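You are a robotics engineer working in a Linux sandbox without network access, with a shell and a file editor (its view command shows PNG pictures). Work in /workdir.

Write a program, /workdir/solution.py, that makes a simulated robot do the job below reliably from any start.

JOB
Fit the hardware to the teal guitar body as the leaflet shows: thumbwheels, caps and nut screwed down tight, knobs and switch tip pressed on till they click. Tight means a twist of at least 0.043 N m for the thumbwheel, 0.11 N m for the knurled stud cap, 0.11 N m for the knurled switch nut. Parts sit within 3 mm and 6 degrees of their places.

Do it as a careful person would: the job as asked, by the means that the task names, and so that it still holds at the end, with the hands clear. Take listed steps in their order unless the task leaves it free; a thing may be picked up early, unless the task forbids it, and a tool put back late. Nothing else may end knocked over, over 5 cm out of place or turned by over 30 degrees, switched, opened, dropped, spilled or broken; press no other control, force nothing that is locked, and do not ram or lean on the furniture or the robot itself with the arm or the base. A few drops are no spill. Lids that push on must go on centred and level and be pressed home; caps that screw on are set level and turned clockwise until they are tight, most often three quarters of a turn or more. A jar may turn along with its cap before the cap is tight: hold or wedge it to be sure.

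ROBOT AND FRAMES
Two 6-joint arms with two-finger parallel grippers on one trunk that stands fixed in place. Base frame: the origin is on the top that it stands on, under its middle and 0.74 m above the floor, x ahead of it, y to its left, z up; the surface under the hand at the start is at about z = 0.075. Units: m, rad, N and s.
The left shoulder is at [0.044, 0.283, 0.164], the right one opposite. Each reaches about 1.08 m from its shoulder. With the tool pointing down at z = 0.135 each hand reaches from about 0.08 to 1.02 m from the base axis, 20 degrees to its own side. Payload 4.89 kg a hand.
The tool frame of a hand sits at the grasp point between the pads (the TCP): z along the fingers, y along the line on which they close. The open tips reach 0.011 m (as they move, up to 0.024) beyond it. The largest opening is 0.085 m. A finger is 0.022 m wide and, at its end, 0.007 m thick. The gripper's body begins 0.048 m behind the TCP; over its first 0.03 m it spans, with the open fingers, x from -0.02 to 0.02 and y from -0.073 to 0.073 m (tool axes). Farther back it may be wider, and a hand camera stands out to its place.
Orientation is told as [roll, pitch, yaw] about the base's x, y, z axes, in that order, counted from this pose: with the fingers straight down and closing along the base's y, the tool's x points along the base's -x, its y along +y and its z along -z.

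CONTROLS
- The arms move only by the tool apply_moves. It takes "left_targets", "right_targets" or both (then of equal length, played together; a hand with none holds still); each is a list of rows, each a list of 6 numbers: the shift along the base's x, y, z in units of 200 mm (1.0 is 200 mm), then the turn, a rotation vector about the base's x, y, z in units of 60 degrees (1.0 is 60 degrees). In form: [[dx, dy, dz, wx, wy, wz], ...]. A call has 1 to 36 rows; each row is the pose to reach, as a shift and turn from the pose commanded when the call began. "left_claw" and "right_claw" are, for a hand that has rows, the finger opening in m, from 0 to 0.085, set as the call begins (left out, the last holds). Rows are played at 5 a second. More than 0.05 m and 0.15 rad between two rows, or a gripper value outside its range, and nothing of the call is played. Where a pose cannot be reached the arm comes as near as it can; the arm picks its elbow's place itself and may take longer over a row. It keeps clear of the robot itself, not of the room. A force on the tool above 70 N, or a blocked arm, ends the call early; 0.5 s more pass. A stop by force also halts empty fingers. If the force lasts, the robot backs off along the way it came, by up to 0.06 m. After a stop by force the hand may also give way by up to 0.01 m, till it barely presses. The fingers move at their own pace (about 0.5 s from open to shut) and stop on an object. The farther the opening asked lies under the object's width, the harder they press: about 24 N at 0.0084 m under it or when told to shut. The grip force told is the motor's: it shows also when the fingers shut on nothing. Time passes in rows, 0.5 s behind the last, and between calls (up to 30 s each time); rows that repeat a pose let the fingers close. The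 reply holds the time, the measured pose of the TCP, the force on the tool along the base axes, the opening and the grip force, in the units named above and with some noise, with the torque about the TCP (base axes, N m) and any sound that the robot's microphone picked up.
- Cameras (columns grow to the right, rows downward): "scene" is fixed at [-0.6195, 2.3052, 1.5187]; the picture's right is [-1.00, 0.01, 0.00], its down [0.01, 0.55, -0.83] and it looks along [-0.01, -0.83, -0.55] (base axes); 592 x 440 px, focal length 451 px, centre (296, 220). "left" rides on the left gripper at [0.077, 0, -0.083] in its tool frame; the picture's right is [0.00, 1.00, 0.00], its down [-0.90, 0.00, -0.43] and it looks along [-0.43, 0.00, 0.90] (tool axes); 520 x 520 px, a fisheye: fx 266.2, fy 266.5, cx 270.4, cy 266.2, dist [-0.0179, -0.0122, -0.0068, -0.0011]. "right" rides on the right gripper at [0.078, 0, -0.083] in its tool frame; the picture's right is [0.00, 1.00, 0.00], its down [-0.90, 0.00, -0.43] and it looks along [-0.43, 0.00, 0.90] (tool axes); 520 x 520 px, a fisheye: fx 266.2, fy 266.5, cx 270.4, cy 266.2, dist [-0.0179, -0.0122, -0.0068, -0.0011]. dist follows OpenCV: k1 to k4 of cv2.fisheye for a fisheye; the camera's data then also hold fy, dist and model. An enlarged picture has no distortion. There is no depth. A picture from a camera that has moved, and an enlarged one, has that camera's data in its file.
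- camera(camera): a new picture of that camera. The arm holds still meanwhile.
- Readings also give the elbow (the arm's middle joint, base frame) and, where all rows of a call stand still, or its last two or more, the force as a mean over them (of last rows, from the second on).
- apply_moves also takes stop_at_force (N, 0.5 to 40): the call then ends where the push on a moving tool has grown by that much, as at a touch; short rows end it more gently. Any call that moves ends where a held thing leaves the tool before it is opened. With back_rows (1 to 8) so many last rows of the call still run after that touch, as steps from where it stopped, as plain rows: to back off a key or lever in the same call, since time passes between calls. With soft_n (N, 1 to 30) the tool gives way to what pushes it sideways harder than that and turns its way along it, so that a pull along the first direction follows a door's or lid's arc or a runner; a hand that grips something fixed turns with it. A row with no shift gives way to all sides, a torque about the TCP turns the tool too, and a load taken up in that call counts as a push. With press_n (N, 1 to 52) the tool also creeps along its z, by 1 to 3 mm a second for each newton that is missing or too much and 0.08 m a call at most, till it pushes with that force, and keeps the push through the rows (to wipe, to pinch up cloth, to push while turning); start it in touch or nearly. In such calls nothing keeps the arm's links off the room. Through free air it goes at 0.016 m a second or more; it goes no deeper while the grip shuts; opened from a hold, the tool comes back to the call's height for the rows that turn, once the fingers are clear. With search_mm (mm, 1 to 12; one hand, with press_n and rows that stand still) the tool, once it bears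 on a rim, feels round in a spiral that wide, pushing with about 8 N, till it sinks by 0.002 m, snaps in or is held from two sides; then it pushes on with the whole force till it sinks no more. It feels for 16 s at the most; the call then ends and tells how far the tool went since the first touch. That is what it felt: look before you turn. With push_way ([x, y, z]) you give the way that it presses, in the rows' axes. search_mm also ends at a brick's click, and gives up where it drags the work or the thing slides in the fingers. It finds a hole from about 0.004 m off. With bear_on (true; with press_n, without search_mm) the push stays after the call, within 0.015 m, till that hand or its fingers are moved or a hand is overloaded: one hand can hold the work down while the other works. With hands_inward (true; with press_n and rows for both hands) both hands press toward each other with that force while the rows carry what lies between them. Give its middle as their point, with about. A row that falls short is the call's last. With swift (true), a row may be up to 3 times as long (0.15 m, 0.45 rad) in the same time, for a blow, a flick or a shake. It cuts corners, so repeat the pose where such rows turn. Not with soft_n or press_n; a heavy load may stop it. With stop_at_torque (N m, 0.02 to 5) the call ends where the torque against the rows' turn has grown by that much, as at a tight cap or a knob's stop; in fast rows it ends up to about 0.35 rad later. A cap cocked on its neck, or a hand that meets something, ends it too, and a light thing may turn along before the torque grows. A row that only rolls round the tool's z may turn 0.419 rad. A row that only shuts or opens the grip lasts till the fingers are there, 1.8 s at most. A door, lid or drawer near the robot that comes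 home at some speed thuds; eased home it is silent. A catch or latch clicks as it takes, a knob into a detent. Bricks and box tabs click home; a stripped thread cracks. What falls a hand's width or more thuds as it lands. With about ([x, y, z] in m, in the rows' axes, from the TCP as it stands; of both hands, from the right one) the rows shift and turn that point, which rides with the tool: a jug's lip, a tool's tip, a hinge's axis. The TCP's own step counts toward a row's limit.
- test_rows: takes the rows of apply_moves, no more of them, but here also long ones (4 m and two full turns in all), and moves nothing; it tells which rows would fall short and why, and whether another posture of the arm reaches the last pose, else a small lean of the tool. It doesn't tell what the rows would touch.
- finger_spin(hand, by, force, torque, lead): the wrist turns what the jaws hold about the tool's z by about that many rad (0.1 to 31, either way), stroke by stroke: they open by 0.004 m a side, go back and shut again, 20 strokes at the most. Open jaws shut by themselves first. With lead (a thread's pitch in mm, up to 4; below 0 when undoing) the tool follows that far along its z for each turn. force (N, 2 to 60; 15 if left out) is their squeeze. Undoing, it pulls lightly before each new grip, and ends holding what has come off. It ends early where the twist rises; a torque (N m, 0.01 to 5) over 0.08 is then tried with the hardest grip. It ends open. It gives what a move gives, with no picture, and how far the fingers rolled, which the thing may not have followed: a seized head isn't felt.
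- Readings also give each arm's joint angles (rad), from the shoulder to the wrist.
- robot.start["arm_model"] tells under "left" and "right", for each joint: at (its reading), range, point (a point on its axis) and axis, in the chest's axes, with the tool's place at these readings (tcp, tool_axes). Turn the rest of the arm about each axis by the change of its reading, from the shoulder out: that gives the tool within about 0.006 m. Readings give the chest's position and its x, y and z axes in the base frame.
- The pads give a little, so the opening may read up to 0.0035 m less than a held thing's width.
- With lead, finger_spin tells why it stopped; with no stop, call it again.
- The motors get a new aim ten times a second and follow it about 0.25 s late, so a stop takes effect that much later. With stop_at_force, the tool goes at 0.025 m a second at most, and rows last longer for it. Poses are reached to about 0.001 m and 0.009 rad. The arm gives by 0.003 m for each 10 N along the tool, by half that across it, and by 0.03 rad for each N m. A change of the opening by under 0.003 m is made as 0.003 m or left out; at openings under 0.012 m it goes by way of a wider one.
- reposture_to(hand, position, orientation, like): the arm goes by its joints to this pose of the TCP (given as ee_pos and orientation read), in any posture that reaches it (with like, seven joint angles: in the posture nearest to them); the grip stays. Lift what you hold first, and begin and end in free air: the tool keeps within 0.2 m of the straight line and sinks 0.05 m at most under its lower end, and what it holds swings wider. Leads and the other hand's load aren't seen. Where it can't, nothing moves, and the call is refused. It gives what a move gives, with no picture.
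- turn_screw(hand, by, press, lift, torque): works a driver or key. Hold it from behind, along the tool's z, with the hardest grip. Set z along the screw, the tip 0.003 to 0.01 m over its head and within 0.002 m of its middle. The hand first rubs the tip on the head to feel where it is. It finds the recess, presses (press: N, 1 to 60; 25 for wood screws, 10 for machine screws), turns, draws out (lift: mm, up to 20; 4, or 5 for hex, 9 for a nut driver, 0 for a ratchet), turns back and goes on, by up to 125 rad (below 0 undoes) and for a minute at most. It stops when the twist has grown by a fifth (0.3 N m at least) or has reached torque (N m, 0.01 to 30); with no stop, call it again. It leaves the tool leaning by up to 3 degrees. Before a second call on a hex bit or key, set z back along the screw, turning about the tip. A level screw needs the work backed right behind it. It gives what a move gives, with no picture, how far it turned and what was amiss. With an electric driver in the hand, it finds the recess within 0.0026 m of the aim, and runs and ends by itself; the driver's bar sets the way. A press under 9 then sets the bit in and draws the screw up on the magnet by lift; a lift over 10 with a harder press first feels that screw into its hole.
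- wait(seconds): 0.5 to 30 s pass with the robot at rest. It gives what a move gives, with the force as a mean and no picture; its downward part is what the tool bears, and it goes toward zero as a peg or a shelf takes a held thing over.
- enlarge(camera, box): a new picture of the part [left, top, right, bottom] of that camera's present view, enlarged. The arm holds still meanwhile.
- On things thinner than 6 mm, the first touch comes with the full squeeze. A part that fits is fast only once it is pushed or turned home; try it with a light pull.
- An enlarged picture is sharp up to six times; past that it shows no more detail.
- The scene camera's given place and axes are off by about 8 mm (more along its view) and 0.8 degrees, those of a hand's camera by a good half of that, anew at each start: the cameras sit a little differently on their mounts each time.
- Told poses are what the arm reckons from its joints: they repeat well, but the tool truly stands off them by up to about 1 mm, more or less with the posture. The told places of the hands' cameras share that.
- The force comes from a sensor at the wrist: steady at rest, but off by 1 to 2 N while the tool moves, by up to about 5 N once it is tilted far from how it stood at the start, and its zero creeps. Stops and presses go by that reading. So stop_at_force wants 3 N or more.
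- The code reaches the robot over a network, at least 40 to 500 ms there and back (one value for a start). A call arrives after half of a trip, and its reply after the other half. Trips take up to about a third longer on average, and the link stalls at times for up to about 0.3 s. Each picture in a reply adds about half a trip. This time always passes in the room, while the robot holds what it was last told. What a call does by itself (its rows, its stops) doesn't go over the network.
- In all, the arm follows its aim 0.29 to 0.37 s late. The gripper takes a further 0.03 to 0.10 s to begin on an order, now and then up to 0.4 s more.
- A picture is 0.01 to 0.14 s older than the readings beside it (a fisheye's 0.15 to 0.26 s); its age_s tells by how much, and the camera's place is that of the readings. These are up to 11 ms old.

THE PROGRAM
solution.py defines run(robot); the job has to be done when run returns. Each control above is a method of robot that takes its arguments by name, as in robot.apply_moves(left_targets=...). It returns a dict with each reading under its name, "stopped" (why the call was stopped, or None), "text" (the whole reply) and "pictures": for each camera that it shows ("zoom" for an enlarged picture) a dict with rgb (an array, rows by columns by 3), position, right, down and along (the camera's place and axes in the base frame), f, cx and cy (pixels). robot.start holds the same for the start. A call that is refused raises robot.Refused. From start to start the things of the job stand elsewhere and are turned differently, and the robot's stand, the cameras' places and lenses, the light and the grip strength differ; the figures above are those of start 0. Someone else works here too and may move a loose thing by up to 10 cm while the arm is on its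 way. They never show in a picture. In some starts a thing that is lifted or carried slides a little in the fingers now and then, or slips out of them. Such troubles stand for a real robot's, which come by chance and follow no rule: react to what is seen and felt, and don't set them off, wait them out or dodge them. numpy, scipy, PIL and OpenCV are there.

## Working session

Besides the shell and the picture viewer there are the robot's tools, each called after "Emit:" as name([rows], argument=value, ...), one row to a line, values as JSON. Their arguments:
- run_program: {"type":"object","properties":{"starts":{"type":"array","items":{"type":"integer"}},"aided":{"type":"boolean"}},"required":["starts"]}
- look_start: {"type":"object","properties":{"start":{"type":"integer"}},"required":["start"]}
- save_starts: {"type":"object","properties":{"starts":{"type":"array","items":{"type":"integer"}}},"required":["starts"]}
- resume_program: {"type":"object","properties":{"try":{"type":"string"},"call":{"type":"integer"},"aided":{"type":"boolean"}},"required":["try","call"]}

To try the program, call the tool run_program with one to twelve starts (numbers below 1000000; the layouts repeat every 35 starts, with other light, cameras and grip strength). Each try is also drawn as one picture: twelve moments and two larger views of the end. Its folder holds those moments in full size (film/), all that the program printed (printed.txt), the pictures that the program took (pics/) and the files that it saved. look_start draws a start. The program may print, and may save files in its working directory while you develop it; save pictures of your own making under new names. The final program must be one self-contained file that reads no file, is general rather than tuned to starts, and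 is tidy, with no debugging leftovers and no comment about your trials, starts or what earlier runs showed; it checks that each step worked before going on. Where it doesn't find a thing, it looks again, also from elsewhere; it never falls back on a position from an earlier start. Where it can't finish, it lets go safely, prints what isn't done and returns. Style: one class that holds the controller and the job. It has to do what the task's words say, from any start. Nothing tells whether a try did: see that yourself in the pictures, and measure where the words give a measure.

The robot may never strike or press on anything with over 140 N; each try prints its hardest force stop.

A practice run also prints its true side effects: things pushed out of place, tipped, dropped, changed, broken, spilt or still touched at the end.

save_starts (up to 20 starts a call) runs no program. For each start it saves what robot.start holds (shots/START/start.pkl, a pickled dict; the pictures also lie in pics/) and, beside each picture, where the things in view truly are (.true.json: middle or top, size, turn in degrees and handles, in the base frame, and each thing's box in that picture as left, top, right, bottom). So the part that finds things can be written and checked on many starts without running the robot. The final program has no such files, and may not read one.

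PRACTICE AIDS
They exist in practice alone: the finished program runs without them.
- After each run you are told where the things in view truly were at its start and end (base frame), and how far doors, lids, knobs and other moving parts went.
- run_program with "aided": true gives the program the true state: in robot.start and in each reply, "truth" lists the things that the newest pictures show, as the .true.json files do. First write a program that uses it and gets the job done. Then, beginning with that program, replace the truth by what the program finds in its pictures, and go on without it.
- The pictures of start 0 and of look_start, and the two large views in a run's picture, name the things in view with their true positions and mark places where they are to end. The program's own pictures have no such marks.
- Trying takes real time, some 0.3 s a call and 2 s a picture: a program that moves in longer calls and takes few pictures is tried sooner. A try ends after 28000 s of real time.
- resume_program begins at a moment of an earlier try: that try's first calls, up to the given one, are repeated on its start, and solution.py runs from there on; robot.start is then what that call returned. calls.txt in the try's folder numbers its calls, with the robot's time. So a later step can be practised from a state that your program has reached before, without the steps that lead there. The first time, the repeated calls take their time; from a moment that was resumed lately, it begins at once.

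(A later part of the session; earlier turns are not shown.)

```bash
cd /workdir && cat dev/devbase.py dev/e_late.py dev/none.py dev/build.sh dev/lg.py dev/vw.py dev/t1.py dev/dry.py dev/e_dry.py; ls runs; nproc
```

```text
import pickle, time, base64, traceback
np.set_printoptions(precision=2,suppress=True,linewidth=200)
_log=open('log.txt','w')
def log(*a): print(*a,file=_log,flush=True)
def mm(p): return np.round(np.array(p)*1000,1)
def ps(P): return '%s r%s'%(mm(P[:3,3]),np.round(np.degrees(Rotation.from_matrix(P[:3,:3]).as_euler('xyz')),1))
def st(s): return '%s y%.2f t%.2f'%(mm(s[:3]),s[3],s[4])
_print=print
def print(*a,**k):
    if 'file' in k: return _print(*a,**k)
    log('>>>',*a); _print(*a)
class Spy:
    def __init__(s,r): s.r=r; s.last=None; s.calls=0; s.tests=0; s.start=r.start; s.Refused=r.Refused; s.fails=[]
    def __getattr__(s,k):
        f=getattr(s.r,k)
        def g(**kw):
            s.calls+=1; s.last=f(**kw)
            if k=='test_rows':
                s.tests+=1
                if 'every row' not in s.last['text']: s.fails.append(s.last['text'][:260])
            return s.last
        return g
_best=best_fit; Q=[]
def best_fit(*a):
    r=_best(*a); Q.append(r); return r
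class Dev(GuitarFitter):
    tag=''; count=0; saved=None
    def __init__(self,robot):
        spy=Spy(robot)
        if self.saved:
            d=pickle.loads(base64.b64decode(self.saved)); spy.start=dict(robot.start,pictures=d['lens'],arm_model={h:dict(point=[[d['base'][h].real,d['base'][h].imag]]) for h in HANDS})
        super().__init__(spy)
        if self.saved:
            for k in ('mount','aim','body','shelf','kit','board','working'): setattr(self,k,d[k])
            self.loose=[Record(shape=SHAPES[k],pose=p,score=s) for k,p,s in d['loose']]
            for s,(a,b) in zip(self.steps,d['steps']): s.on,s.done=a,b
            spy.calls=d['calls']
    def snap(self,name):
        d={k:getattr(self,k) for k in ('mount','aim','body','shelf','kit','board','working','base')}
        d.update(lens={h:{k:v for k,v in l.items() if k!='rgb'} for h,l in self.lens.items()},loose=[((t.shape.name,t.shape.rest),t.pose,t.score) for t in self.loose],steps=[(s.on,s.done) for s in self.steps],calls=self.robot.calls)
        pickle.dump(d,open('snap_%s.pkl'%name,'wb'))
    def get_ready(self):
        if not self.saved: super().get_ready()
    def enlarge(self,hand,box):
        v=super().enlarge(hand,box); Dev.count+=1; v.n=Dev.count
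        d=dict(v.__dict__); d['image']=np.round(v.image).astype(np.uint8); d['hand']=hand; d['gap']=self.gap(hand); d['tag']=self.tag; d['truth']=self.robot.last.get('truth'); d['clear']=np.packbits(v.clear)
        d['body']=self.body; d['held']=self.load.held if self.load else None
        pickle.dump(d,open('v%03d.pkl'%Dev.count,'wb')); return v
    def say(self,hand,what=''):
        s=self.state
        extra=[l for l in s['text'].split('\n') if l and not l.startswith(('left_','right_','time','chest','left joints','right joints'))]
        log('   ',what,'c%d t%.0f'%(self.robot.calls,s['time']),mm(s[hand+'_ee_pos']),np.array(s[hand+'_orientation']).round(3).tolist(),'F',s[hand+'_wrist_force'],'Tz',s[hand+'_ft_torque'][2],'gap %.1f'%(self.gap(hand)*1000),'g%.0f'%s[hand+'_grasp_force'],'|',' '.join(extra).replace('the force on the tool changed by as much as was asked; the commanded pose now lies on the row\'s line, as far along as the tool got','force')[:400])
    def play(self,hand,stances,claw=None,**o):
        try: super().play(hand,stances,claw,**o)
        finally:
            t=self.state['text']
            if o or claw==0 or self.state['stopped'] or 'heard' in t or 'out of reach' in t: self.say(hand,'%s%s goal %s'%(o or '',' shut' if claw==0 else '',mm(stances[-1][:3])))
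    def lose_load(self):
        self.say(self.load.hand,'LOST'); super().lose_load()
    def spin(self,hand,*a):
        r=super().spin(hand,*a); self.say(hand,'spin %.1f tq %.3f f%d'%(a[0],a[2],a[3])); return r
    def calibrate(self,hand):
        self.tag='cal'; q=super().calibrate(hand); log('cal',hand,'%.2f'%q); return q
    def scan(self,hand,y):
        self.tag='scan'; return super().scan(hand,y)
    def go(self,hand,options,but=None):
        n=self.robot.tests; self.robot.fails=[]; t0=time.process_time(); o=super().go(hand,options,but)
        if len(options)>1 or not o: log('  go',hand,st(o.stances[-1])+' gap %.0f room %.1f'%(o.gap*1000,1000*self.room(hand,o.stances,o.gap,self.obstacles(but)).min()) if o else 'NONE','tests',self.robot.tests-n,'cpu %.1f'%(time.process_time()-t0),self.robot.fails[:1] or '')
        return o
    def find_body(self,views):
        r=super().find_body(views); log('body',r,ps(Q[-1][0]),'q%.2f'%Q[-1][1]); return r
    def take_stock(self,views,thorough):
        super().take_stock(views,thorough); log('stock v%d shelf'%Dev.count,self.shelf,'kit',self.kit,'board',None if self.board is None else mm(self.board[:2,3]))
        log('   ','; '.join('%s%s %s %.2f'%(t.shape.name,'' if t.shape.rest=='upright' else '/'+t.shape.rest,mm(t.pose[:3,3]).astype(int),t.score) for t in self.loose))
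    def sight(self,hand,thing):
        self.tag='sight '+thing.shape.name; b=thing.pose; del Q[:]; r=super().sight(hand,thing); log('  sight v%d'%Dev.count,thing.shape.name,thing.shape.rest,r,ps(thing.pose),'d',mm((thing.pose-b)[:2,3]),'q',['%.2f'%q[1] for q in Q]); return r
    def locate(self,hand,step):
        self.tag='site '+step.name; b=self.site(step); del Q[:]; n=Dev.count+1
        try: super().locate(hand,step)
        finally: log('  site v%d'%n,ps(self.site(step)),'d',mm((self.site(step)-b)[:2,3]),'coarse',mm((Q[0][0]-b)[:2,3]),'q%.2f'%Q[0][1])
    def measure_load(self,lean):
        self.tag='held '+self.load.shape.name; h,q=super().measure_load(lean); d=inverse(self.load.held)@h; log('  held v%d'%Dev.count,mm(h[:3,3]),'d',ps(d),'q%.2f'%q); return h,q
    def inspect(self,hand,step):
        self.tag='inspect '+step.name; del Q[:]; n=Dev.count+1; b=self.site(step)
        try: return super().inspect(hand,step)
        finally: log('  inspect v%d'%n,ps(inverse(b)@Q[0][0]),'q%.2f'%Q[0][1])
    def put_down(self):
        log('  put_down'); super().put_down()
    def carry_out(self,step):
        if step.done: return
        k=self.steps.index(step); self.snap('%02d'%k); log('== STEP',k,step.name,'call',self.robot.calls,'t%.0f'%self.state['time']); super().carry_out(step)
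def run(robot):
    try: Dev(robot).run()
    except Exception: log(traceback.format_exc()); raise

_gr=Dev.get_ready
def _g(self):
    for s in self.steps[:6]: s.done=True
    _gr(self)
Dev.get_ready=_g
TRIES=4
_co=Dev.carry_out
def _c(self,step):
    try: _co(self,step)
    except (Trouble,LookupError) as e:
        print('SKIP',e)
        if self.load:
            try: self.put_down()
            except Trouble: pass
Dev.carry_out=_c

#!/bin/bash
# build.sh [experiment] : joins src/*.py (and the dev wrapper + experiment) into solution.py
cd /workdir
cat src/*.py > dev/sol.py
if [ -n "$1" ]; then cat dev/sol.py dev/devbase.py "$1" > solution.py; else cp dev/sol.py solution.py; fi
python3 -m py_compile solution.py
import sys,re,glob
run=glob.glob('/workdir/runs/'+sys.argv[1])[0]; ks=sys.argv[2].split(',') if len(sys.argv)>2 else None
t=open(run+'/log.txt').read()
for b in re.split(r'\n(?=== STEP)',t):
    m=re.match(r'== STEP (\d+)',b)
    if ks and not (m and m.group(1) in ks): continue
    for l in b.split('\n'):
        if l.startswith('    ') and ';' in l and ' c' not in l[:60] and '|' not in l:
            if len(sys.argv)>3: print('   ',[x for x in l.split(';') if sys.argv[3] in x])
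            continue
        l=re.sub(r'\s+',' ',l).replace("{'stop_at_force': ",'{').replace('stopped in row','STOP').replace(' hand): force',')').replace('stopped: the twist at the wrist rose to the torque asked for','TIGHT').replace('fingers rolled','rolled').replace('[ ','[').replace(' ]',']').replace(' r[0. 0. 0.]','').replace('-0. ','0 ').replace('0. ','0 ')
        l=re.sub(r' r\[-?0 -?0 -?0\.\]','',l); l=re.sub(r' \[-?\d\.\d+, -?\d\.\d+, -?\d\.\d+\] F',' F',l); l=re.sub(r'shelf 0.*','',l); l=re.sub(r' cpu [\d.]+','',l); l=re.sub(r' Tz \S+','',l)
        print(l[:210])
import sys,glob,pickle,os; sys.path.insert(0,'/workdir/dev')
from sol import *
from mont import mont
np.set_printoptions(precision=2,suppress=True,linewidth=200)
def last(k=1): return sorted(glob.glob('/workdir/runs/*'))[-k]
def lv(run,n):
    if not os.path.isdir(run): run=glob.glob('/workdir/runs/'+run+'*')[0]
    d=pickle.load(open(f'{run}/v{n:03d}.pkl','rb')); d['image']=d['image'].astype(np.float32)
    d['clear']=np.unpackbits(d['clear'])[:520*520].reshape(520,520).astype(bool); return Record(**d)
def views(run):
    if not os.path.isdir(run): run=glob.glob('/workdir/runs/'+run+'*')[0]
    return [lv(run,int(f[-7:-4])) for f in sorted(glob.glob(run+'/v[0-9][0-9][0-9].pkl'))]
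def show(v,items=(),size=520,text=None,flip=True):
    k=size/520; im=cv2.resize(v.image[:,:,::-1].astype(np.uint8),(size,size),interpolation=cv2.INTER_CUBIC if k>1 else cv2.INTER_AREA)
    for it in items:
        pose,model=it[:2]; col=it[2] if len(it)>2 else (0,0,255)
        e=model(carry(inverse(pose),v.pose[:3,3])) if callable(model) else model
        for u in project(v,carry(pose,e[:,:3])):
            if np.abs(u).max()<2000: cv2.circle(im,tuple(int(round(((a+.5)*k-.5)*16)) for a in u),18,col,-1,cv2.LINE_AA,4)
    im=(im[::-1,::-1] if flip else im).copy()
    cv2.putText(im,text if text is not None else f'{getattr(v,"n","")} {getattr(v,"tag","")}',(4,16),0,0.5,(0,255,255),1,cv2.LINE_AA)
    return im
def out(ims,cols=4,name='m'): mont(f'/workdir/pics/{name}.png',ims,cols=cols)
def ortho(v,pose,z,half,ppm=8,grid=5):
    n=int(2*half*ppm); a=(np.arange(n)-(n-1)/2)/ppm
    X,Y=np.meshgrid(a,-a); P=np.stack([X,Y,np.full_like(X,z)],-1)*MM
    im=sample(v.image,project(v,carry(pose,P)))[:,:,::-1].astype(np.uint8).copy()
    if grid:
        for g in np.arange(-(half//grid)*grid,half+1,grid):
            for h in np.arange(-(half//grid)*grid,half+1,grid):
                cv2.circle(im,(int(round(g*ppm+(n-1)/2)),int(round(h*ppm+(n-1)/2))),2 if g==0 or h==0 else 1,(0,0,255),-1)
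    return im
def mosaic(V,z=0,ppm=.6,x=(0.02,.72),y=(-.56,.82)):
    xs=np.arange(x[1],x[0],-MM/ppm); ys=np.arange(y[1],y[0],-MM/ppm); Y,X=np.meshgrid(ys,xs); P=np.stack([X,Y,np.full_like(X,z)],-1)
    im=np.zeros(X.shape+(3,),np.float32); best=np.full(X.shape,1e9)
    for v in V:
        px=project(v,P); d=np.where(in_picture(v,px),np.hypot(X-v.pose[0,3],Y-v.pose[1,3]),1e9); m=d<best
        im[m]=sample(v.image,px)[m]; best=np.minimum(best,d)
    return im[:,:,::-1].astype(np.uint8).copy(),(lambda p:(int((y[1]-p[1])*1000*ppm),int((x[1]-p[0])*1000*ppm)))
from vw import *
import time
class R: pass
def mk():
    s=pickle.load(open('/workdir/shots/0/start.pkl','rb')); r=R(); r.start=s; return GuitarFitter(r)
if __name__=='__main__':
  for s in (1,2,3,4,5,6,7,8,9,11,14,16):
    run=f'/workdir/runs/012_start{s}'; V=views(run)[6:]; T=pickle.load(open(run+'/all.pkl','rb'))
    g=mk(); t0=time.time(); ok=g.find_body(V)
    if not ok: print(s,'no body'); continue
    g.shelf=shelf_front(V,g.outline().real.max()-.01); g.kit=kit_corner(V,g.shelf,g.outline().imag.min()-.02); g.take_stock(V,False)
    o=[]
    for t in g.loose:
        m=[u for u in T if abs(complex(*u['centre'][:2])-spot(t.pose))<.005 and all(w in u['name'] for w in t.shape.name.split())]
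        o.append('%s%s%.2f'%(''.join(w[0] for w in t.shape.name.split()),'' if m else '!',t.score))
    print(s,(g.body[:2,3]*1000).round(),'shelf %.3f'%(g.shelf-g.body[0,3]),'kit',(g.kit-g.body[:2,3]).round(3) if g.kit is not None else None,len(g.loose),' '.join(o),'%.0fs'%(time.time()-t0))
def snap(run,k):
    d=pickle.load(open(glob.glob('/workdir/runs/'+run)[0]+'/snap_%02d.pkl'%k,'rb')); g=mk()
    for a in ('mount','aim','body','shelf','kit','board','working'): setattr(g,a,d[a])
    g.loose=[Record(shape=SHAPES[a],pose=p,score=s) for a,p,s in d['loose']]
    for s,(a,b) in zip(g.steps,d['steps']): s.on,s.done=a,b
    return g

def setup(g,s):
    (bx,by),(px,py,pw),P=LAY[s]
    g.body=flat(bx,by,BODY_TOP,-np.pi/2); g.shelf=bx+.176; g.kit=np.array([bx-.16,by-.45]); g.board=flat(px,py,0,np.radians(pw))
    g.loose=[Record(shape=SHAPES[n,'lying' if n=='switch tip' else 'upright'],pose=flat(x,y,PEG_SEAT if n in ON_PEGS else 0,np.radians(w)),score=1) for n,x,y,w in P]
def run(robot):
    g=Dev(robot)
    for hand in reversed(HANDS):
        back=g.stance(hand); back[0]=min(back[0],.42); g.follow(hand,[back,g.parking(hand)],FULL_OPEN)
    setup(g,0)
    for hand in HANDS: g.follow(hand,[g.parking(hand)],.03)
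    g.follow=lambda *a,**k:None
    for s in LAY:
        setup(g,s)
        for t in g.loose:
            w=spot(t.pose); r=min(abs(w-b) for b in g.base.values())
            if not (r<.235 or w.real>g.shelf-.06 or w.imag<g.kit[1]+.06 and w.real>g.kit[0]-.05): continue
            log('L%d'%s,t.shape.name,mm([w.real,w.imag]),'r%.0f'%(r*1000))
            near="left" if t.pose[1,3]>g.body[1,3]/2 else "right"
            g.working=None; o=g.go(near,g.grasps(near,t),but=t)
            if o: log('   shift %.0f span %.0f tumb %d'%(o.shift*1000,o.span*1000,o.tumbling))

LAY={0: ((0.45, 0.066), [0.532, -0.297, -105.0], [('black pickup', 0.215, 0.44, 68.0), ('pickup ring', 0.477, 0.458, 74.0), ('silver pickup', 0.589, 0.342, 129.0), ('pickup ring', 0.438, 0.347, -140.0), ('saddle bridge', 0.235, 0.267, -88.0), ('tailpiece', 0.151, 0.082, 93.0), ('switch plate', 0.511, -0.26, -105.0), ('thumbwheel', 0.569, -0.276, -105.0), ('stud cap', 0.4, -0.269, 9.0), ('thumbwheel', 0.553, -0.334, -105.0), ('stud cap', 0.237, 0.041, -17.0), ('switch nut', 0.495, -0.318, -105.0), ('switch tip', 0.158, -0.152, 130.0), ('gold knob', 0.38, -0.222, -37.0), ('gold knob', 0.231, -0.099, -31.0), ('black knob', 0.269, -0.239, 102.0)]), 1: ((0.45, 0.066), [0.519, -0.2785, -92.0], [('black pickup', 0.521, 0.33, -61.0), ('pickup ring', 0.352, 0.455, -137.0), ('silver pickup', 0.4, 0.335, 132.0), ('pickup ring', 0.161, 0.076, 88.0), ('saddle bridge', 0.243, 0.358, 155.0), ('tailpiece', 0.558, 0.519, 11.0), ('switch plate', 0.49, -0.248, -92.0), ('thumbwheel', 0.55, -0.249, -92.0), ('stud cap', 0.19, -0.098, 93.0), ('thumbwheel', 0.548, -0.309, -92.0), ('stud cap', 0.319, -0.204, 89.0), ('switch nut', 0.488, -0.308, -92.0), ('switch tip', 0.403, -0.367, 36.0), ('gold knob', 0.137, -0.212, -38.0), ('gold knob',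 0.187, -0.044, -162.0), ('black knob', 0.248, -0.104, 21.0)]), 2: ((0.45, 0.066), [0.5368, -0.261, -101.0], [('black pickup', 0.421, 0.377, -53.0), ('pickup ring', 0.461, 0.476, 130.0), ('silver pickup', 0.546, 0.373, -84.0), ('pickup ring', 0.219, 0.248, 167.0), ('saddle bridge', 0.226, 0.086, 175.0), ('tailpiece', 0.306, 0.436, -155.0), ('switch plate', 0.513, -0.226, -101.0), ('thumbwheel', 0.572, -0.237, -101.0), ('stud cap', 0.242, -0.179, 130.0), ('thumbwheel', 0.56, -0.296, -101.0), ('stud cap', 0.427, -0.32, 103.0), ('switch nut', 0.502, -0.285, -101.0), ('switch tip', 0.172, -0.115, -52.0), ('gold knob', 0.26, -0.409, 50.0), ('gold knob', 0.598, -0.363, -99.0), ('black knob', 0.246, -0.068, -178.0)]), 3: ((0.45, 0.066), [0.5035, -0.3025, -74.0], [('black pickup', 0.448, 0.465, 72.0), ('pickup ring', 0.211, 0.307, -157.0), ('silver pickup', 0.591, 0.331, 172.0), ('pickup ring', 0.462, 0.343, -120.0), ('saddle bridge', 0.2, 0.467, 144.0), ('tailpiece', 0.329, 0.345, 101.0), ('switch plate', 0.466, -0.282, -74.0), ('thumbwheel', 0.524, -0.265, -74.0), ('stud cap', 0.337, -0.303, 91.0), ('thumbwheel', 0.541, -0.323, -74.0), ('stud cap', 0.363, -0.194, -171.0), ('switch nut', 0.483, -0.34, -74.0), ('switch tip', 0.219, -0.169, -86.0), ('gold knob', 0.32, -0.209, 172.0), ('gold knob', 0.388, -0.318, 140.0), ('black knob', 0.379, -0.267, -153.0)]), 4: ((0.45, 0.066), [0.4805, -0.2778, -68.0], [('black pickup', 0.569, 0.324, -95.0), ('pickup ring', 0.406, 0.325, -101.0), ('silver pickup', 0.504, 0.429, 152.0), ('pickup ring', 0.28, 0.395, 12.0), ('saddle bridge', 0.43, 0.491, 19.0), ('tailpiece', 0.181, 0.334, -20.0), ('switch plate', 0.441, -0.261, -68.0), ('thumbwheel', 0.497, -0.239, -68.0), ('stud cap', 0.254, -0.173, -70.0), ('thumbwheel', 0.52, -0.294, -68.0), ('stud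 cap', 0.173, -0.03, 104.0), ('switch nut', 0.464, -0.317, -68.0), ('switch tip', 0.233, -0.218, 163.0), ('gold knob', 0.278, -0.333, -130.0), ('gold knob', 0.135, -0.182, -2.0), ('black knob', 0.591, -0.343, 7.0)]), 5: ((0.4, 0.016), [0.502, -0.308, -88.0], [('black pickup', 0.313, 0.432, -134.0), ('pickup ring', 0.231, 0.284, 101.0), ('silver pickup', 0.475, 0.329, 70.0), ('pickup ring', 0.385, 0.329, 6.0), ('saddle bridge', 0.193, 0.191, 17.0), ('tailpiece', 0.081, 0.237, 25.0), ('switch plate', 0.471, -0.279, -88.0), ('thumbwheel', 0.531, -0.277, -88.0), ('stud cap', 0.528, -0.402, 179.0), ('thumbwheel', 0.533, -0.337, -88.0), ('stud cap', 0.294, -0.392, 23.0), ('switch nut', 0.473, -0.339, -88.0), ('switch tip', 0.4, -0.352, 57.0), ('gold knob', 0.33, -0.269, -118.0), ('gold knob', 0.309, -0.327, -106.0), ('black knob', 0.122, -0.18, -115.0)]), 6: ((0.4, 0.016), [0.5148, -0.327, -88.0], [('black pickup', 0.425, 0.354, -117.0), ('pickup ring', 0.417, 0.269, -91.0), ('silver pickup', 0.257, 0.404, -103.0), ('pickup ring', 0.319, 0.297, -171.0), ('saddle bridge', 0.199, 0.178, -145.0), ('tailpiece', 0.145, 0.05, 120.0), ('switch plate', 0.484, -0.298, -88.0), ('thumbwheel', 0.544, -0.296, -88.0), ('stud cap', 0.31, -0.254, -37.0), ('thumbwheel', 0.545, -0.356, -88.0), ('stud cap', 0.284, -0.337, -35.0), ('switch nut', 0.486, -0.358, -88.0), ('switch tip', 0.38, -0.281, 35.0), ('gold knob', 0.21, -0.102, 179.0), ('gold knob', 0.351, -0.365, 34.0), ('black knob', 0.146, -0.168, -20.0)]), 7: ((0.45, 0.066), [0.54, -0.265, -90.0], [('black pickup', 0.383, 0.471, -167.0), ('pickup ring', 0.363, 0.328, 3.0), ('silver pickup', 0.563, 0.339, -89.0), ('pickup ring', 0.466, 0.334, 2.0), ('saddle bridge', 0.526, 0.453, 53.0), ('tailpiece', 0.169, 0.39, -173.0), ('switch plate', 0.51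, -0.235, -90.0), ('thumbwheel', 0.57, -0.235, -90.0), ('stud cap', 0.196, -0.017, 148.0), ('thumbwheel', 0.57, -0.295, -90.0), ('stud cap', 0.344, -0.21, -74.0), ('switch nut', 0.51, -0.295, -90.0), ('switch tip', 0.431, -0.216, -99.0), ('gold knob', 0.319, -0.331, -128.0), ('gold knob', 0.383, -0.362, -22.0), ('black knob', 0.243, -0.078, -154.0)]), 8: ((0.4, 0.016), [0.5035, -0.3352, -95.0], [('black pickup', 0.403, 0.283, -88.0), ('pickup ring', 0.451, 0.444, 41.0), ('silver pickup', 0.504, 0.337, -138.0), ('pickup ring', 0.332, 0.419, -5.0), ('saddle bridge', 0.293, 0.295, -61.0), ('switch plate', 0.476, -0.303, -95.0), ('thumbwheel', 0.536, -0.308, -95.0), ('stud cap', 0.255, -0.415, 177.0), ('thumbwheel', 0.531, -0.368, -95.0), ('stud cap', 0.445, -0.425, 95.0), ('switch nut', 0.471, -0.362, -95.0), ('switch tip', 0.37, -0.323, -157.0), ('gold knob', 0.246, -0.307, -39.0), ('gold knob', 0.187, -0.131, 66.0), ('black knob', 0.321, -0.249, -35.0), ('black knob', 0.277, -0.358, 2.0), ('tailpiece', 0.102, 0.284, 154.0)]), 9: ((0.45, 0.066), [0.5392, -0.3083, -82.0], [('black pickup', 0.364, 0.478, -83.0), ('pickup ring', 0.229, 0.321, -59.0), ('silver pickup', 0.573, 0.348, 64.0), ('pickup ring', 0.383, 0.374, -79.0), ('saddle bridge', 0.409, 0.296, 78.0), ('switch plate', 0.505, -0.283, -82.0), ('thumbwheel', 0.565, -0.274, -82.0), ('stud cap', 0.377, -0.266, -178.0), ('thumbwheel', 0.573, -0.334, -82.0), ('switch nut', 0.514, -0.342, -82.0), ('switch tip', 0.429, -0.188, 111.0), ('black knob', 0.166, -0.132, 16.0), ('black knob', 0.263, -0.349, -147.0), ('tailpiece', 0.12, 0.131, 0.0), ('stud cap', 0.162, -0.255, -138.0), ('gold knob', 0.113, -0.215, -14.0), ('gold knob', 0.172, -0.311, -12.0)]), 10: ((0.4, 0.016), [0.506, -0.3468, -92.0], [('pickup ring', 0.172, 0.057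, 179.0), ('silver pickup', 0.53, 0.336, -96.0), ('pickup ring', 0.312, 0.284, 86.0), ('saddle bridge', 0.16, 0.33, -13.0), ('tailpiece', 0.457, 0.443, 101.0), ('switch plate', 0.477, -0.316, -92.0), ('thumbwheel', 0.537, -0.318, -92.0), ('stud cap', 0.213, -0.06, 0.0), ('thumbwheel', 0.535, -0.377, -92.0), ('stud cap', 0.239, -0.302, 44.0), ('switch nut', 0.475, -0.376, -92.0), ('switch tip', 0.194, -0.256, -4.0), ('gold knob', 0.162, -0.135, -165.0), ('gold knob', 0.1, -0.114, -161.0), ('black knob', 0.401, -0.292, -86.0), ('black knob', 0.293, -0.267, 17.0)]), 11: ((0.4, 0.115), [0.512, -0.1905, -90.0], [('black pickup', 0.491, 0.356, 80.0), ('pickup ring', 0.369, 0.537, 130.0), ('silver pickup', 0.472, 0.502, 143.0), ('pickup ring', 0.364, 0.417, -55.0), ('saddle bridge', 0.207, 0.409, -97.0), ('tailpiece', 0.272, 0.53, -169.0), ('switch plate', 0.482, -0.161, -90.0), ('thumbwheel', 0.542, -0.16, -90.0), ('stud cap', 0.117, 0.086, 98.0), ('thumbwheel', 0.542, -0.22, -90.0), ('stud cap', 0.141, -0.268, 84.0), ('switch nut', 0.482, -0.221, -90.0), ('switch tip', 0.404, -0.148, 111.0), ('gold knob', 0.313, -0.235, -69.0), ('gold knob', 0.274, -0.186, -122.0), ('black knob', 0.116, -0.123, -4.0)]), 12: ((0.45, 0.066), [0.5432, -0.2598, -95.0], [('black pickup', 0.228, 0.274, -5.0), ('pickup ring', 0.444, 0.353, 68.0), ('silver pickup', 0.568, 0.333, 83.0), ('pickup ring', 0.269, 0.459, 31.0), ('saddle bridge', 0.488, 0.468, 178.0), ('tailpiece', 0.565, 0.486, -104.0), ('switch plate', 0.516, -0.227, -95.0), ('thumbwheel', 0.576, -0.233, -95.0), ('stud cap', 0.192, -0.052, -93.0), ('thumbwheel', 0.57, -0.292, -95.0), ('stud cap', 0.403, -0.26, 28.0), ('switch nut', 0.511, -0.287, -95.0), ('switch tip', 0.209, 0.106, 139.0), ('gold knob', 0.146, -0.128, -172.0), ('gold knob',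 0.26, -0.204, 43.0), ('black knob', 0.19, -0.258, 74.0)]), 13: ((0.4, 0.016), [0.374, -0.3, -94.0], [('black pickup', 0.435, 0.294, 32.0), ('pickup ring', 0.129, 0.08, -24.0), ('silver pickup', 0.423, 0.419, -45.0), ('pickup ring', 0.306, 0.401, 9.0), ('saddle bridge', 0.293, 0.263, -104.0), ('tailpiece', 0.213, 0.367, -161.0), ('switch plate', 0.346, -0.268, -94.0), ('thumbwheel', 0.406, -0.272, -94.0), ('thumbwheel', 0.402, -0.332, -94.0), ('stud cap', 0.375, -0.39, 53.0), ('switch nut', 0.342, -0.328, -94.0), ('switch tip', 0.463, -0.271, 126.0), ('gold knob', 0.177, -0.338, 92.0), ('gold knob', 0.228, -0.312, 99.0), ('black knob', 0.141, -0.136, -160.0), ('black knob', 0.171, -0.262, 170.0)]), 14: ((0.45, 0.066), [0.5552, -0.2565, -86.0], [('black pickup', 0.475, 0.313, -114.0), ('pickup ring', 0.459, 0.495, -37.0), ('silver pickup', 0.571, 0.481, 176.0), ('pickup ring', 0.52, 0.389, 102.0), ('saddle bridge', 0.218, 0.33, 3.0), ('tailpiece', 0.298, 0.459, 20.0), ('switch plate', 0.523, -0.229, -86.0), ('thumbwheel', 0.583, -0.224, -86.0), ('stud cap', 0.171, -0.097, 135.0), ('thumbwheel', 0.587, -0.284, -86.0), ('stud cap', 0.59, -0.357, 87.0), ('switch nut', 0.528, -0.289, -86.0), ('switch tip', 0.366, -0.237, 11.0), ('gold knob', 0.17, -0.198, -158.0), ('gold knob', 0.402, -0.289, 101.0), ('black knob', 0.221, -0.364, 174.0)]), 15: ((0.4, 0.115), [0.4355, -0.2208, -104.0], [('black pickup', 0.475, 0.439, 89.0), ('pickup ring', 0.269, 0.387, 91.0), ('silver pickup', 0.474, 0.546, 91.0), ('pickup ring', 0.361, 0.49, 28.0), ('saddle bridge', 0.132, 0.27, -79.0), ('tailpiece', 0.184, 0.516, 170.0), ('switch plate', 0.414, -0.184, -104.0), ('thumbwheel', 0.472, -0.199, -104.0), ('thumbwheel', 0.457, -0.257, -104.0), ('stud cap', 0.236, -0.253, -127.0), ('switch nut', 0.399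, -0.243, -104.0), ('switch tip', 0.171, -0.05, 97.0), ('gold knob', 0.307, -0.265, -51.0), ('gold knob', 0.316, -0.17, 12.0), ('black knob', 0.184, -0.227, -31.0)]), 16: ((0.45, 0.266), [0.548, -0.054, -92.0], [('black pickup', 0.237, 0.655, -117.0), ('pickup ring', 0.183, 0.491, 86.0), ('silver pickup', 0.554, 0.579, -71.0), ('pickup ring', 0.45, 0.697, -74.0), ('saddle bridge', 0.202, 0.357, 111.0), ('tailpiece', 0.404, 0.565, 16.0), ('switch plate', 0.519, -0.023, -92.0), ('thumbwheel', 0.579, -0.025, -92.0), ('stud cap', 0.17, 0.051, 16.0), ('thumbwheel', 0.577, -0.085, -92.0), ('stud cap', 0.397, -0.09, 72.0), ('switch nut', 0.517, -0.083, -92.0), ('switch tip', 0.39, -0.035, -106.0), ('gold knob', 0.583, -0.155, 104.0), ('gold knob', 0.401, 0.005, 22.0), ('black knob', 0.467, -0.17, -2.0)]), 17: ((0.45, 0.066), [0.5418, -0.2655, -71.0], [('black pickup', 0.554, 0.391, 158.0), ('pickup ring', 0.217, 0.173, 62.0), ('silver pickup', 0.536, 0.479, 55.0), ('pickup ring', 0.422, 0.412, -2.0), ('saddle bridge', 0.271, 0.32, 101.0), ('tailpiece', 0.208, 0.472, 161.0), ('switch plate', 0.504, -0.247, -71.0), ('thumbwheel', 0.56, -0.227, -71.0), ('stud cap', 0.276, -0.271, 88.0), ('thumbwheel', 0.58, -0.284, -71.0), ('stud cap', 0.151, -0.082, 14.0), ('switch nut', 0.523, -0.304, -71.0), ('switch tip', 0.254, 0.086, -79.0), ('gold knob', 0.2, -0.337, -155.0), ('gold knob', 0.384, -0.23, 103.0), ('black knob', 0.381, -0.277, -11.0)]), 18: ((0.45, 0.066), [0.567, -0.278, -90.0], [('black pickup', 0.592, 0.408, 17.0), ('pickup ring', 0.332, 0.433, 101.0), ('silver pickup', 0.24, 0.209, 22.0), ('pickup ring', 0.467, 0.474, 3.0), ('saddle bridge', 0.465, 0.347, -42.0), ('tailpiece', 0.217, 0.306, -125.0), ('switch plate', 0.537, -0.248, -90.0), ('thumbwheel', 0.597, -0.248, -90.0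), ('thumbwheel', 0.597, -0.308, -90.0), ('stud cap', 0.441, -0.191, -101.0), ('switch nut', 0.537, -0.308, -90.0), ('switch tip', 0.427, -0.224, -6.0), ('gold knob', 0.376, -0.263, -160.0), ('gold knob', 0.398, -0.359, 37.0)]), 19: ((0.45, 0.066), [0.556, -0.2818, -96.0], [('black pickup', 0.546, 0.37, 31.0), ('pickup ring', 0.545, 0.494, -14.0), ('silver pickup', 0.409, 0.331, 18.0), ('pickup ring', 0.205, 0.408, -62.0), ('saddle bridge', 0.189, 0.286, -155.0), ('tailpiece', 0.226, 0.128, -179.0), ('switch plate', 0.529, -0.249, -96.0), ('thumbwheel', 0.589, -0.255, -96.0), ('stud cap', 0.36, -0.252, 11.0), ('thumbwheel', 0.583, -0.315, -96.0), ('stud cap', 0.239, -0.218, 84.0), ('switch nut', 0.523, -0.308, -96.0), ('switch tip', 0.431, -0.23, 22.0), ('gold knob', 0.377, -0.322, -85.0), ('gold knob', 0.176, -0.061, 131.0), ('black knob', 0.247, 0.007, -41.0)])}

def setup(g,s):
    (bx,by),(px,py,pw),P=LAY[s]
    g.body=flat(bx,by,BODY_TOP,-np.pi/2); g.shelf=bx+.176; g.kit=np.array([bx-.16,by-.45]); g.board=flat(px,py,0,np.radians(pw))
    g.loose=[Record(shape=SHAPES[n,'lying' if n=='switch tip' else 'upright'],pose=flat(x,y,PEG_SEAT if n in ON_PEGS else 0,np.radians(w)),score=1) for n,x,y,w in P]
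def run(robot):
    g=Dev(robot)
    for hand in reversed(HANDS):
        back=g.stance(hand); back[0]=min(back[0],.42); g.follow(hand,[back,g.parking(hand)],FULL_OPEN)
    setup(g,0)
    for hand in HANDS: g.follow(hand,[g.parking(hand)],.03)
    g.follow=lambda *a,**k:None
    for s in LAY:
        setup(g,s)
        for t in g.loose:
            w=spot(t.pose); r=min(abs(w-b) for b in g.base.values())
            if not (r<.235 or w.real>g.shelf-.06 or w.imag<g.kit[1]+.06 and w.real>g.kit[0]-.05): continue
            log('L%d'%s,t.shape.name,mm([w.real,w.imag]),'r%.0f'%(r*1000))
            near="left" if t.pose[1,3]>g.body[1,3]/2 else "right"
            g.working=None; o=g.go(near,g.grasps(near,t),but=t)
            if o: log('   shift %.0f span %.0f tumb %d'%(o.shift*1000,o.span*1000,o.tumbling))
002_start1
003_start0
004_start0
006_start0
007_start0
007_start35
008_start0
008_start35
009_start0
010_start0
011_start0
012_start1
012_start11
012_start14
012_start16
012_start2
012_start3
012_start4
012_start5
012_start6
012_start7
012_start8
012_start9
013_start0
014_start0
014_start1
014_start14
014_start7
015_start7
016_start7
017_start0
017_start16
017_start2
017_start3
2
```

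```bash
cd /workdir && python3 dev/lg.py 017_start3 11,12 tip | cut -c1-200 | head -90
```

```text
== STEP 11 switch nut call 216 t411
 go right [483.4 -340.3 40.5] y-1.57 t0.00 gap 31 room 14.2 tests 1 
 sight v50 switch nut upright True [483.5 -340.1 17.4] d [0.2 0.2] q ['0.96']
 {5} goal [483.5 -340.1 40.5] c222 t426 [483.5 -340.1 40.8] F [-0.7, -0.2, 0.1] gap 30.7 g0 | 
 shut goal [483.5 -340.1 40.5] c223 t428 [483.6 -340.1 40.9] F [-1.0, -0.4, 0.3] gap 18.4 g34 | 
 held v51 [0.1 0.1 23.5] d [-0.1 0 0.] q0.90
 {14} goal [483.5 -340.1 56.5] c225 t431 [483.5 -340.1 56.4] F [-1.7, -0.1, -0.6] gap 18.4 g33 | 
 go right [532.2 -90.6 73.] y0.38 t-0.00 gap 26 room 7.3 tests 1 
 held v52 [0.1 0 23.5] d [0.1 0 0.] q0.92
 site v53 [532.2 -90.3 42.] r[0 0 -89.7] d [0 0.2] coarse [0 0.2] q1.00
 {4} goal [532.2 -90.4 71.] c233 t449 [531.9 -90.4 74.3] F [-0.6, 0.5, 0.4] gap 18.4 g34 | STOP 19 (right)
 held v54 [0 -0.1 23.5] d [0.2 0.1 0.] q0.89
 go right [532.2 -90.3 69.1] y0.38 t0.00 gap 26 room 3.5 tests 1 
 inspect v55 [-0.1 0.1 8.1] q0.87
 {5} goal [532.2 -90.3 74.7] c242 t464 [531.6 -90.4 74.6] F [-0.8, 0.6, 0.1] gap 26.4 g0 | 
 spin 3.0 tq 0.150 f15 c243 t527 [532.1 -90.9 71.9] F [0.0, 0.4, 0.3] gap 28.3 g0 | rolled: 18.326 strokes: 7
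 inspect v56 [0.1 0 5.7] q0.91
 {5} goal [532.2 -90.3 72.4] c248 t539 [532.7 -90.7 72.1] F [-0.7, 0.7, 0.8] gap 28.3 g0 | 
 spin 3.0 tq 0.150 f15 c249 t602 [531.3 -90.8 68.7] F [-1.4, 0.1, 0.0] gap 28.3 g0 | rolled: 18.326 strokes: 7
 inspect v57 [-0.1 -0.3 3.1] q0.90
 {5} goal [532.2 -90.3 70.8] c254 t614 [532.1 -90.6 71.7] F [-0.7, 0.4, 0.1] gap 28.3 g0 | 
 spin 1.6 tq 0.150 f15 c255 t666 [530.8 -91.4 74.7] F [-0.6, 0.9, 0.0] gap 13.2 g0 | rolled: 10.297 strokes: 7
 inspect v58 [1. -0.7 1.3] q0.87
 {5} goal [532.2 -90.3 69.7] c259 t674 [532.7 -90.6 69.3] F [-0.9, 0.8, 0.4] gap 27.1 g0 | 
 spin 0.6 tq 0.150 f60 c260 t701 [530.7 -91.1 69.1] F [-0.8, 0.9, -0.3] gap 28.3 g0 | rolled: 2.635 strokes: 4 TIGHT
stock v61 
    [' switch tip/lying [ 218 -170    0] 0.52']
 inspect v59 [0.2 0.2 3.] q0.43
>>> Trying again: the switch nut is not on its site.
 go right [532.2 -90.3 69.1] y0.06 t0.00 gap 26 room 3.5 tests 1 
stock v64 
    [' switch tip/lying [ 219 -170    0] 0.55']
 inspect v62 [0 -0.1 5.2] q0.39
>>> Trying again: the switch nut is not on its site.
body True [448.9 65.2 42.] r[0 0.2 -90.4] q0.75
stock v74 
    [' switch tip/flipped [ 466 -283    5] 0.81']
body True [449.1 65.1 42.2] r[0 0.1 -90.4] q0.79
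stock v84 
    [' switch tip/flipped [ 483 -340    5] 0.78']
body True [449. 65.4 42.6] r[-0.1 0 -90.4] q0.82
stock v94 
    [' switch tip/flipped [ 466 -283    5] 0.77']
>>> SKIP no switch nut is to be seen
== STEP 12 switch tip call 420 t1009
 go right [473.1 -263.1 27.3] y1.26 t1.05 gap 22 room 2.9 tests 1 
 sight v95 switch tip flipped True [466.3 -283.2 5.] d [-0.3 -0.1] q ['0.56']
 {5} goal [472.8 -263.2 27.3] c426 t1051 [472.7 -263.4 40.6] F [-4.5, 1.3, -0.3] gap 22.3 g0 | STOP 5 (right)
stock v97 
    [' switch tip/flipped [ 483 -340    5] 0.75']
>>> Trying again: the fingers did not get round the switch tip.
 go right [489.8 -320.8 27.3] y1.26 t1.05 gap 22 room 2.9 tests 1 
 sight v98 switch tip flipped False [483.3 -340.8 5.] d [0 0.] q ['0.48']
stock v100 
    [' switch tip/flipped [ 483 -340    5] 0.64']
>>> Trying again: the switch tip is not where it was seen.
 go right [476.8 -320.4 27.3] y1.88 t1.05 gap 22 room 2.9 tests 1 
 sight v101 switch tip flipped False [483.3 -340.3 5.] d [0 0.] q ['0.50']
stock v103 
    [' switch tip/flipped [ 466 -282    5] 0.56']
>>> Trying again: the switch tip is not where it was seen.
 go right [472.8 -262.6 27.3] y1.26 t1.05 gap 22 room 2.9 tests 1 
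 sight v104 switch tip flipped True [466.2 -283. 5.] d [-0.1 -0.4] q ['0.58']
 {5} goal [472.7 -263. 27.3] c466 t1151 [472.5 -262.7 40.8] F [-4.1, 1.6, -1.6] gap 22.3 g0 | STOP 5 (right)
stock v106 
    [' switch tip/lying [ 219 -168    0] 0.54']
>>> Trying again: the fingers did not get round the switch tip.
>>> SKIP the switch tip could not be fitted
```

```bash
cd /workdir && python3 dev/lg.py 014_start7 0,1,2,3,4 | cut -c1-200 | head -120
```

```text
== STEP 0 thumbwheel call 63 t68
 go right [569.4 -235.5 40.6] y0.10 t0.00 gap 30 room 14.2 tests 1 
 sight v17 thumbwheel upright True [570 -235.1 17.4] d [0.6 0.4] q ['1.00']
 {5} goal [570 -235.1 40.6] c69 t99 [570 -235.4 40.5] F [-0.1, 0.2, 0.3] gap 30.5 | 
 shut goal [570 -235.1 40.6] c70 t100 [570 -235.4 40.5] F [-0.1, 0.0, 0.6] gap 18.0 | 
 held v18 [-0.1 0 23.1] d [0.3 0.1 -0.] q0.96
 {14} goal [570 -235.1 56.6] c72 t102 [569.8 -235.3 56.5] F [0.2, -0.2, -0.5] gap 18.0 | 
 go right [413. 115.8 74.1] y0.78 t-0.00 gap 25 room 8.5 tests 1 
 held v19 [-0.1 0 23.1] d [0 0.1 -0.] q0.94
 site v20 [413. 115.8 42.] r[0 0 -90.] d [-0.1 -0.2] coarse [-0.1 -0.2] q0.96
 {4} goal [412.9 115.7 72.1] c79 t114 [412.8 115.7 73.9] F [0.3, -0.4, 0.4] gap 17.5 | STOP 18 (right)
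 held v21 [0.1 -0.1 23.1] d [0.1 -0.2 -0.] q0.92
 go right [413. 115.8 71.4] y0.78 t0.00 gap 25 room 7.7 tests 1 
 inspect v22 [0.1 -0.1 8.1] q0.93
 {5} goal [413. 115.8 74.8] c88 t125 [413.2 116.3 74.7] F [0.8, -0.3, 0.6] gap 24.5 | 
 spin 3.0 c89 t185 [412.8 116.4 72.] F [0.6, -0.4, 0.5] gap 26.5 | rolled: 18.326 strokes: 7
 inspect v23 [0 -0.1 6.5] q0.93
 {5} goal [413. 115.8 73.2] c94 t195 [413.1 115.6 73.6] F [0.0, -0.3, 0.1] gap 26.5 | 
 spin 3.0 c95 t257 [412.9 115.7 70.5] F [0.2, 0.2, 0.1] gap 26.5 | rolled: 18.326 strokes: 7
 inspect v24 [0 -0.4 4.8] q0.95
 {5} goal [413. 115.8 71.5] c100 t267 [413.1 115.6 72.2] F [-0.2, -0.2, 0.9] gap 26.5 | 
 spin 1.2 c101 t280 [413. 115.5 71.9] F [-0.3, 0.1, 0.5] gap 26.7 | rolled: 0.681 strokes: 2 TIGHT
 inspect v25 [0 0.2 3.6] q0.93
 spin 0.1 c104 t293 [412.8 115.6 71.9] F [-0.2, -0.2, 0.4] gap 26.7 | rolled: 0.017 strokes: 2 TIGHT
 inspect v26 [0.1 -0.2 3.8] q0.95
== STEP 1 thumbwheel call 107 t297
 go right [570.1 -295. 40.6] y-0.02 t0.00 gap 30 room 14.2 tests 1 
 sight v27 thumbwheel upright True [569.7 -295. 17.4] d [-0.4 0.] q ['0.98']
 {5} goal [569.7 -295. 40.6] c113 t308 [569.9 -295.1 41.3] F [0.0, -0.3, 0.5] gap 29.5 | 
 shut goal [569.7 -295. 40.6] c114 t309 [570 -295. 40.8] F [0.1, 0.0, 0.5] gap 18.0 | 
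 held v28 [0.3 -0.1 23.4] d [0 0.1 -0.] q0.94
 {14} goal [569.7 -295. 56.6] c116 t311 [569.7 -295.1 56.4] F [0.1, -0.5, -0.1] gap 18.0 | 
 go right [487.1 116. 74.4] y0.70 t-0.00 gap 25 room 8.4 tests 1 
 held v29 [0.3 -0.1 23.4] d [0 0 -0.] q0.90
 site v30 [486.7 115.6 42.] r[0 0 -90.] d [-0.3 -0.2] coarse [-0.3 -0.2] q0.96
 {4} goal [486.8 115.8 72.4] c123 t324 [486.7 115.6 74.3] F [-0.3, -0.1, -0.3] gap 18.0 | STOP 18 (right)
 held v31 [0.4 -0.1 23.4] d [0 -0.2 -0.] q0.90
 go right [486.7 115.6 71.4] y0.70 t0.00 gap 25 room 7.7 tests 1 
 inspect v32 [0 0 8.5] q0.96
 {5} goal [486.7 115.6 75.2] c132 t334 [486.7 115.9 75.4] F [0.2, 0.1, 0.3] gap 24.8 | 
 spin 3.0 c133 t395 [486.5 115.9 72.8] F [-0.1, -0.6, -0.2] gap 27.5 | rolled: 18.326 strokes: 7
 inspect v33 [-0.1 -0.3 6.5] q0.93
 {5} goal [486.7 115.6 73.2] c138 t405 [486.8 116. 73.6] F [0.0, -0.4, 0.0] gap 27.5 | 
 spin 3.0 c139 t465 [486. 115.6 70.5] F [0.0, -0.4, -0.5] gap 27.5 | rolled: 18.326 strokes: 7
 inspect v34 [-0.1 -0.6 4.] q0.93
 {5} goal [486.7 115.6 70.7] c144 t475 [486.3 114.9 70.7] F [-0.3, -0.9, 0.2] gap 27.5 | 
 spin 1.0 c145 t489 [486.1 115.4 70.8] F [0.0, -0.6, 0.5] gap 27.5 | rolled: 1.187 strokes: 3 TIGHT
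 inspect v35 [0.3 -0.2 3.8] q0.91
 spin 0.1 c148 t503 [486.3 115.5 70.9] F [0.2, 0.4, 0.4] gap 27.5 | rolled: 0.017 strokes: 2 TIGHT
 inspect v36 [0.3 -0.3 3.7] q0.95
== STEP 2 tailpiece call 151 t506
 go left NONE tests 1 
 go right NONE tests 28 ['right hand would fall short: row 3, 4, 5 (row 3: the arm would meet the other arm; short by 0.137 m and 0.262 rad; no clear posture reaches the last pose from here)']
>>> Trying again: there is no way to take the tailpiece.
 go left NONE tests 0 
 go right NONE tests 28 ['right hand would fall short: row 3, 4, 5 (row 3: the arm would meet the other arm; short by 0.183 m and 0.367 rad; no clear posture reaches the last pose from here)']
>>> Trying again: there is no way to take the tailpiece.
 go left NONE tests 0 
 go right NONE tests 28 ['right hand would fall short: row 3, 4, 5 (row 3: the arm would meet the other arm; short by 0.137 m and 0.262 rad; no clear posture reaches the last pose from here)']
>>> Trying again: there is no way to take the tailpiece.
 go left NONE tests 0 
 go right NONE tests 28 ['right hand would fall short: row 3, 4, 5 (row 3: the arm would meet the other arm; short by 0.183 m and 0.367 rad; no clear posture reaches the last pose from here)']
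>>> Trying again: there is no way to take the tailpiece.
 go left NONE tests 0 
 go right NONE tests 28 ['right hand would fall short: row 3, 4, 5 (row 3: the arm would meet the other arm; short by 0.183 m and 0.367 rad; no clear posture reaches the last pose from here)']
>>> Trying again: there is no way to take the tailpiece.
 go left NONE tests 0 
 go right NONE tests 28 ['right hand would fall short: row 3, 4, 5 (row 3: the arm would meet the other arm; short by 0.137 m and 0.262 rad; no clear posture reaches the last pose from here)']
>>> Trying again: there is no way to take the tailpiece.
 go left NONE tests 0 
 go right NONE tests 28 ['right hand would fall short: row 3, 4, 5 (row 3: the arm would meet the other arm; short by 0.176 m and 0.367 rad; no clear posture reaches the last pose from here)']
>>> Trying again: there is no way to take the tailpiece.
 go left NONE tests 0 
 go right NONE tests 28 ['right hand would fall short: row 3, 4, 5 (row 3: the arm would meet the other arm; short by 0.176 m and 0.367 rad; no clear posture reaches the last pose from here)']
>>> Trying again: there is no way to take the tailpiece.
 go left NONE tests 0 
 go right NONE tests 28 ['right hand would fall short: row 3, 4, 5 (row 3: the arm would meet the other arm; short by 0.137 m and 0.262 rad; no clear posture reaches the last pose from here)']
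>>> Trying again: there is no way to take the tailpiece.
 go left NONE tests 0 
 go right NONE tests 28 ['right hand would fall short: row 3, 4, 5 (row 3: the arm would meet the other arm; short by 0.183 m and 0.367 rad; no clear posture reaches the last pose from here)']
>>> Trying again: there is no way to take the tailpiece.
 go left NONE tests 0 
 go right NONE tests 28 ['right hand would fall short: row 3, 4, 5 (row 3: the arm would meet the other arm; short by 0.137 m and 0.262 rad; no clear posture reaches the last pose from here)']
>>> Trying again: there is no way to take the tailpiece.
 go left NONE tests 0 
 go right NONE tests 28 ['right hand would fall short: row 3, 4, 5 (row 3: the arm would meet the other arm; short by 0.183 m and 0.367 rad; no clear posture reaches the last pose from here)']
>>> Trying again: there is no way to take the tailpiece.
>>> Stopping: the tailpiece could not be fitted.
>>> Not done: tailpiece, saddle bridge, stud cap, stud cap, silver pickup, black pickup, pickup ring, pickup ring, switch plate, switch nut, switch tip, gold knob, gold knob, black knob, black knob.
```

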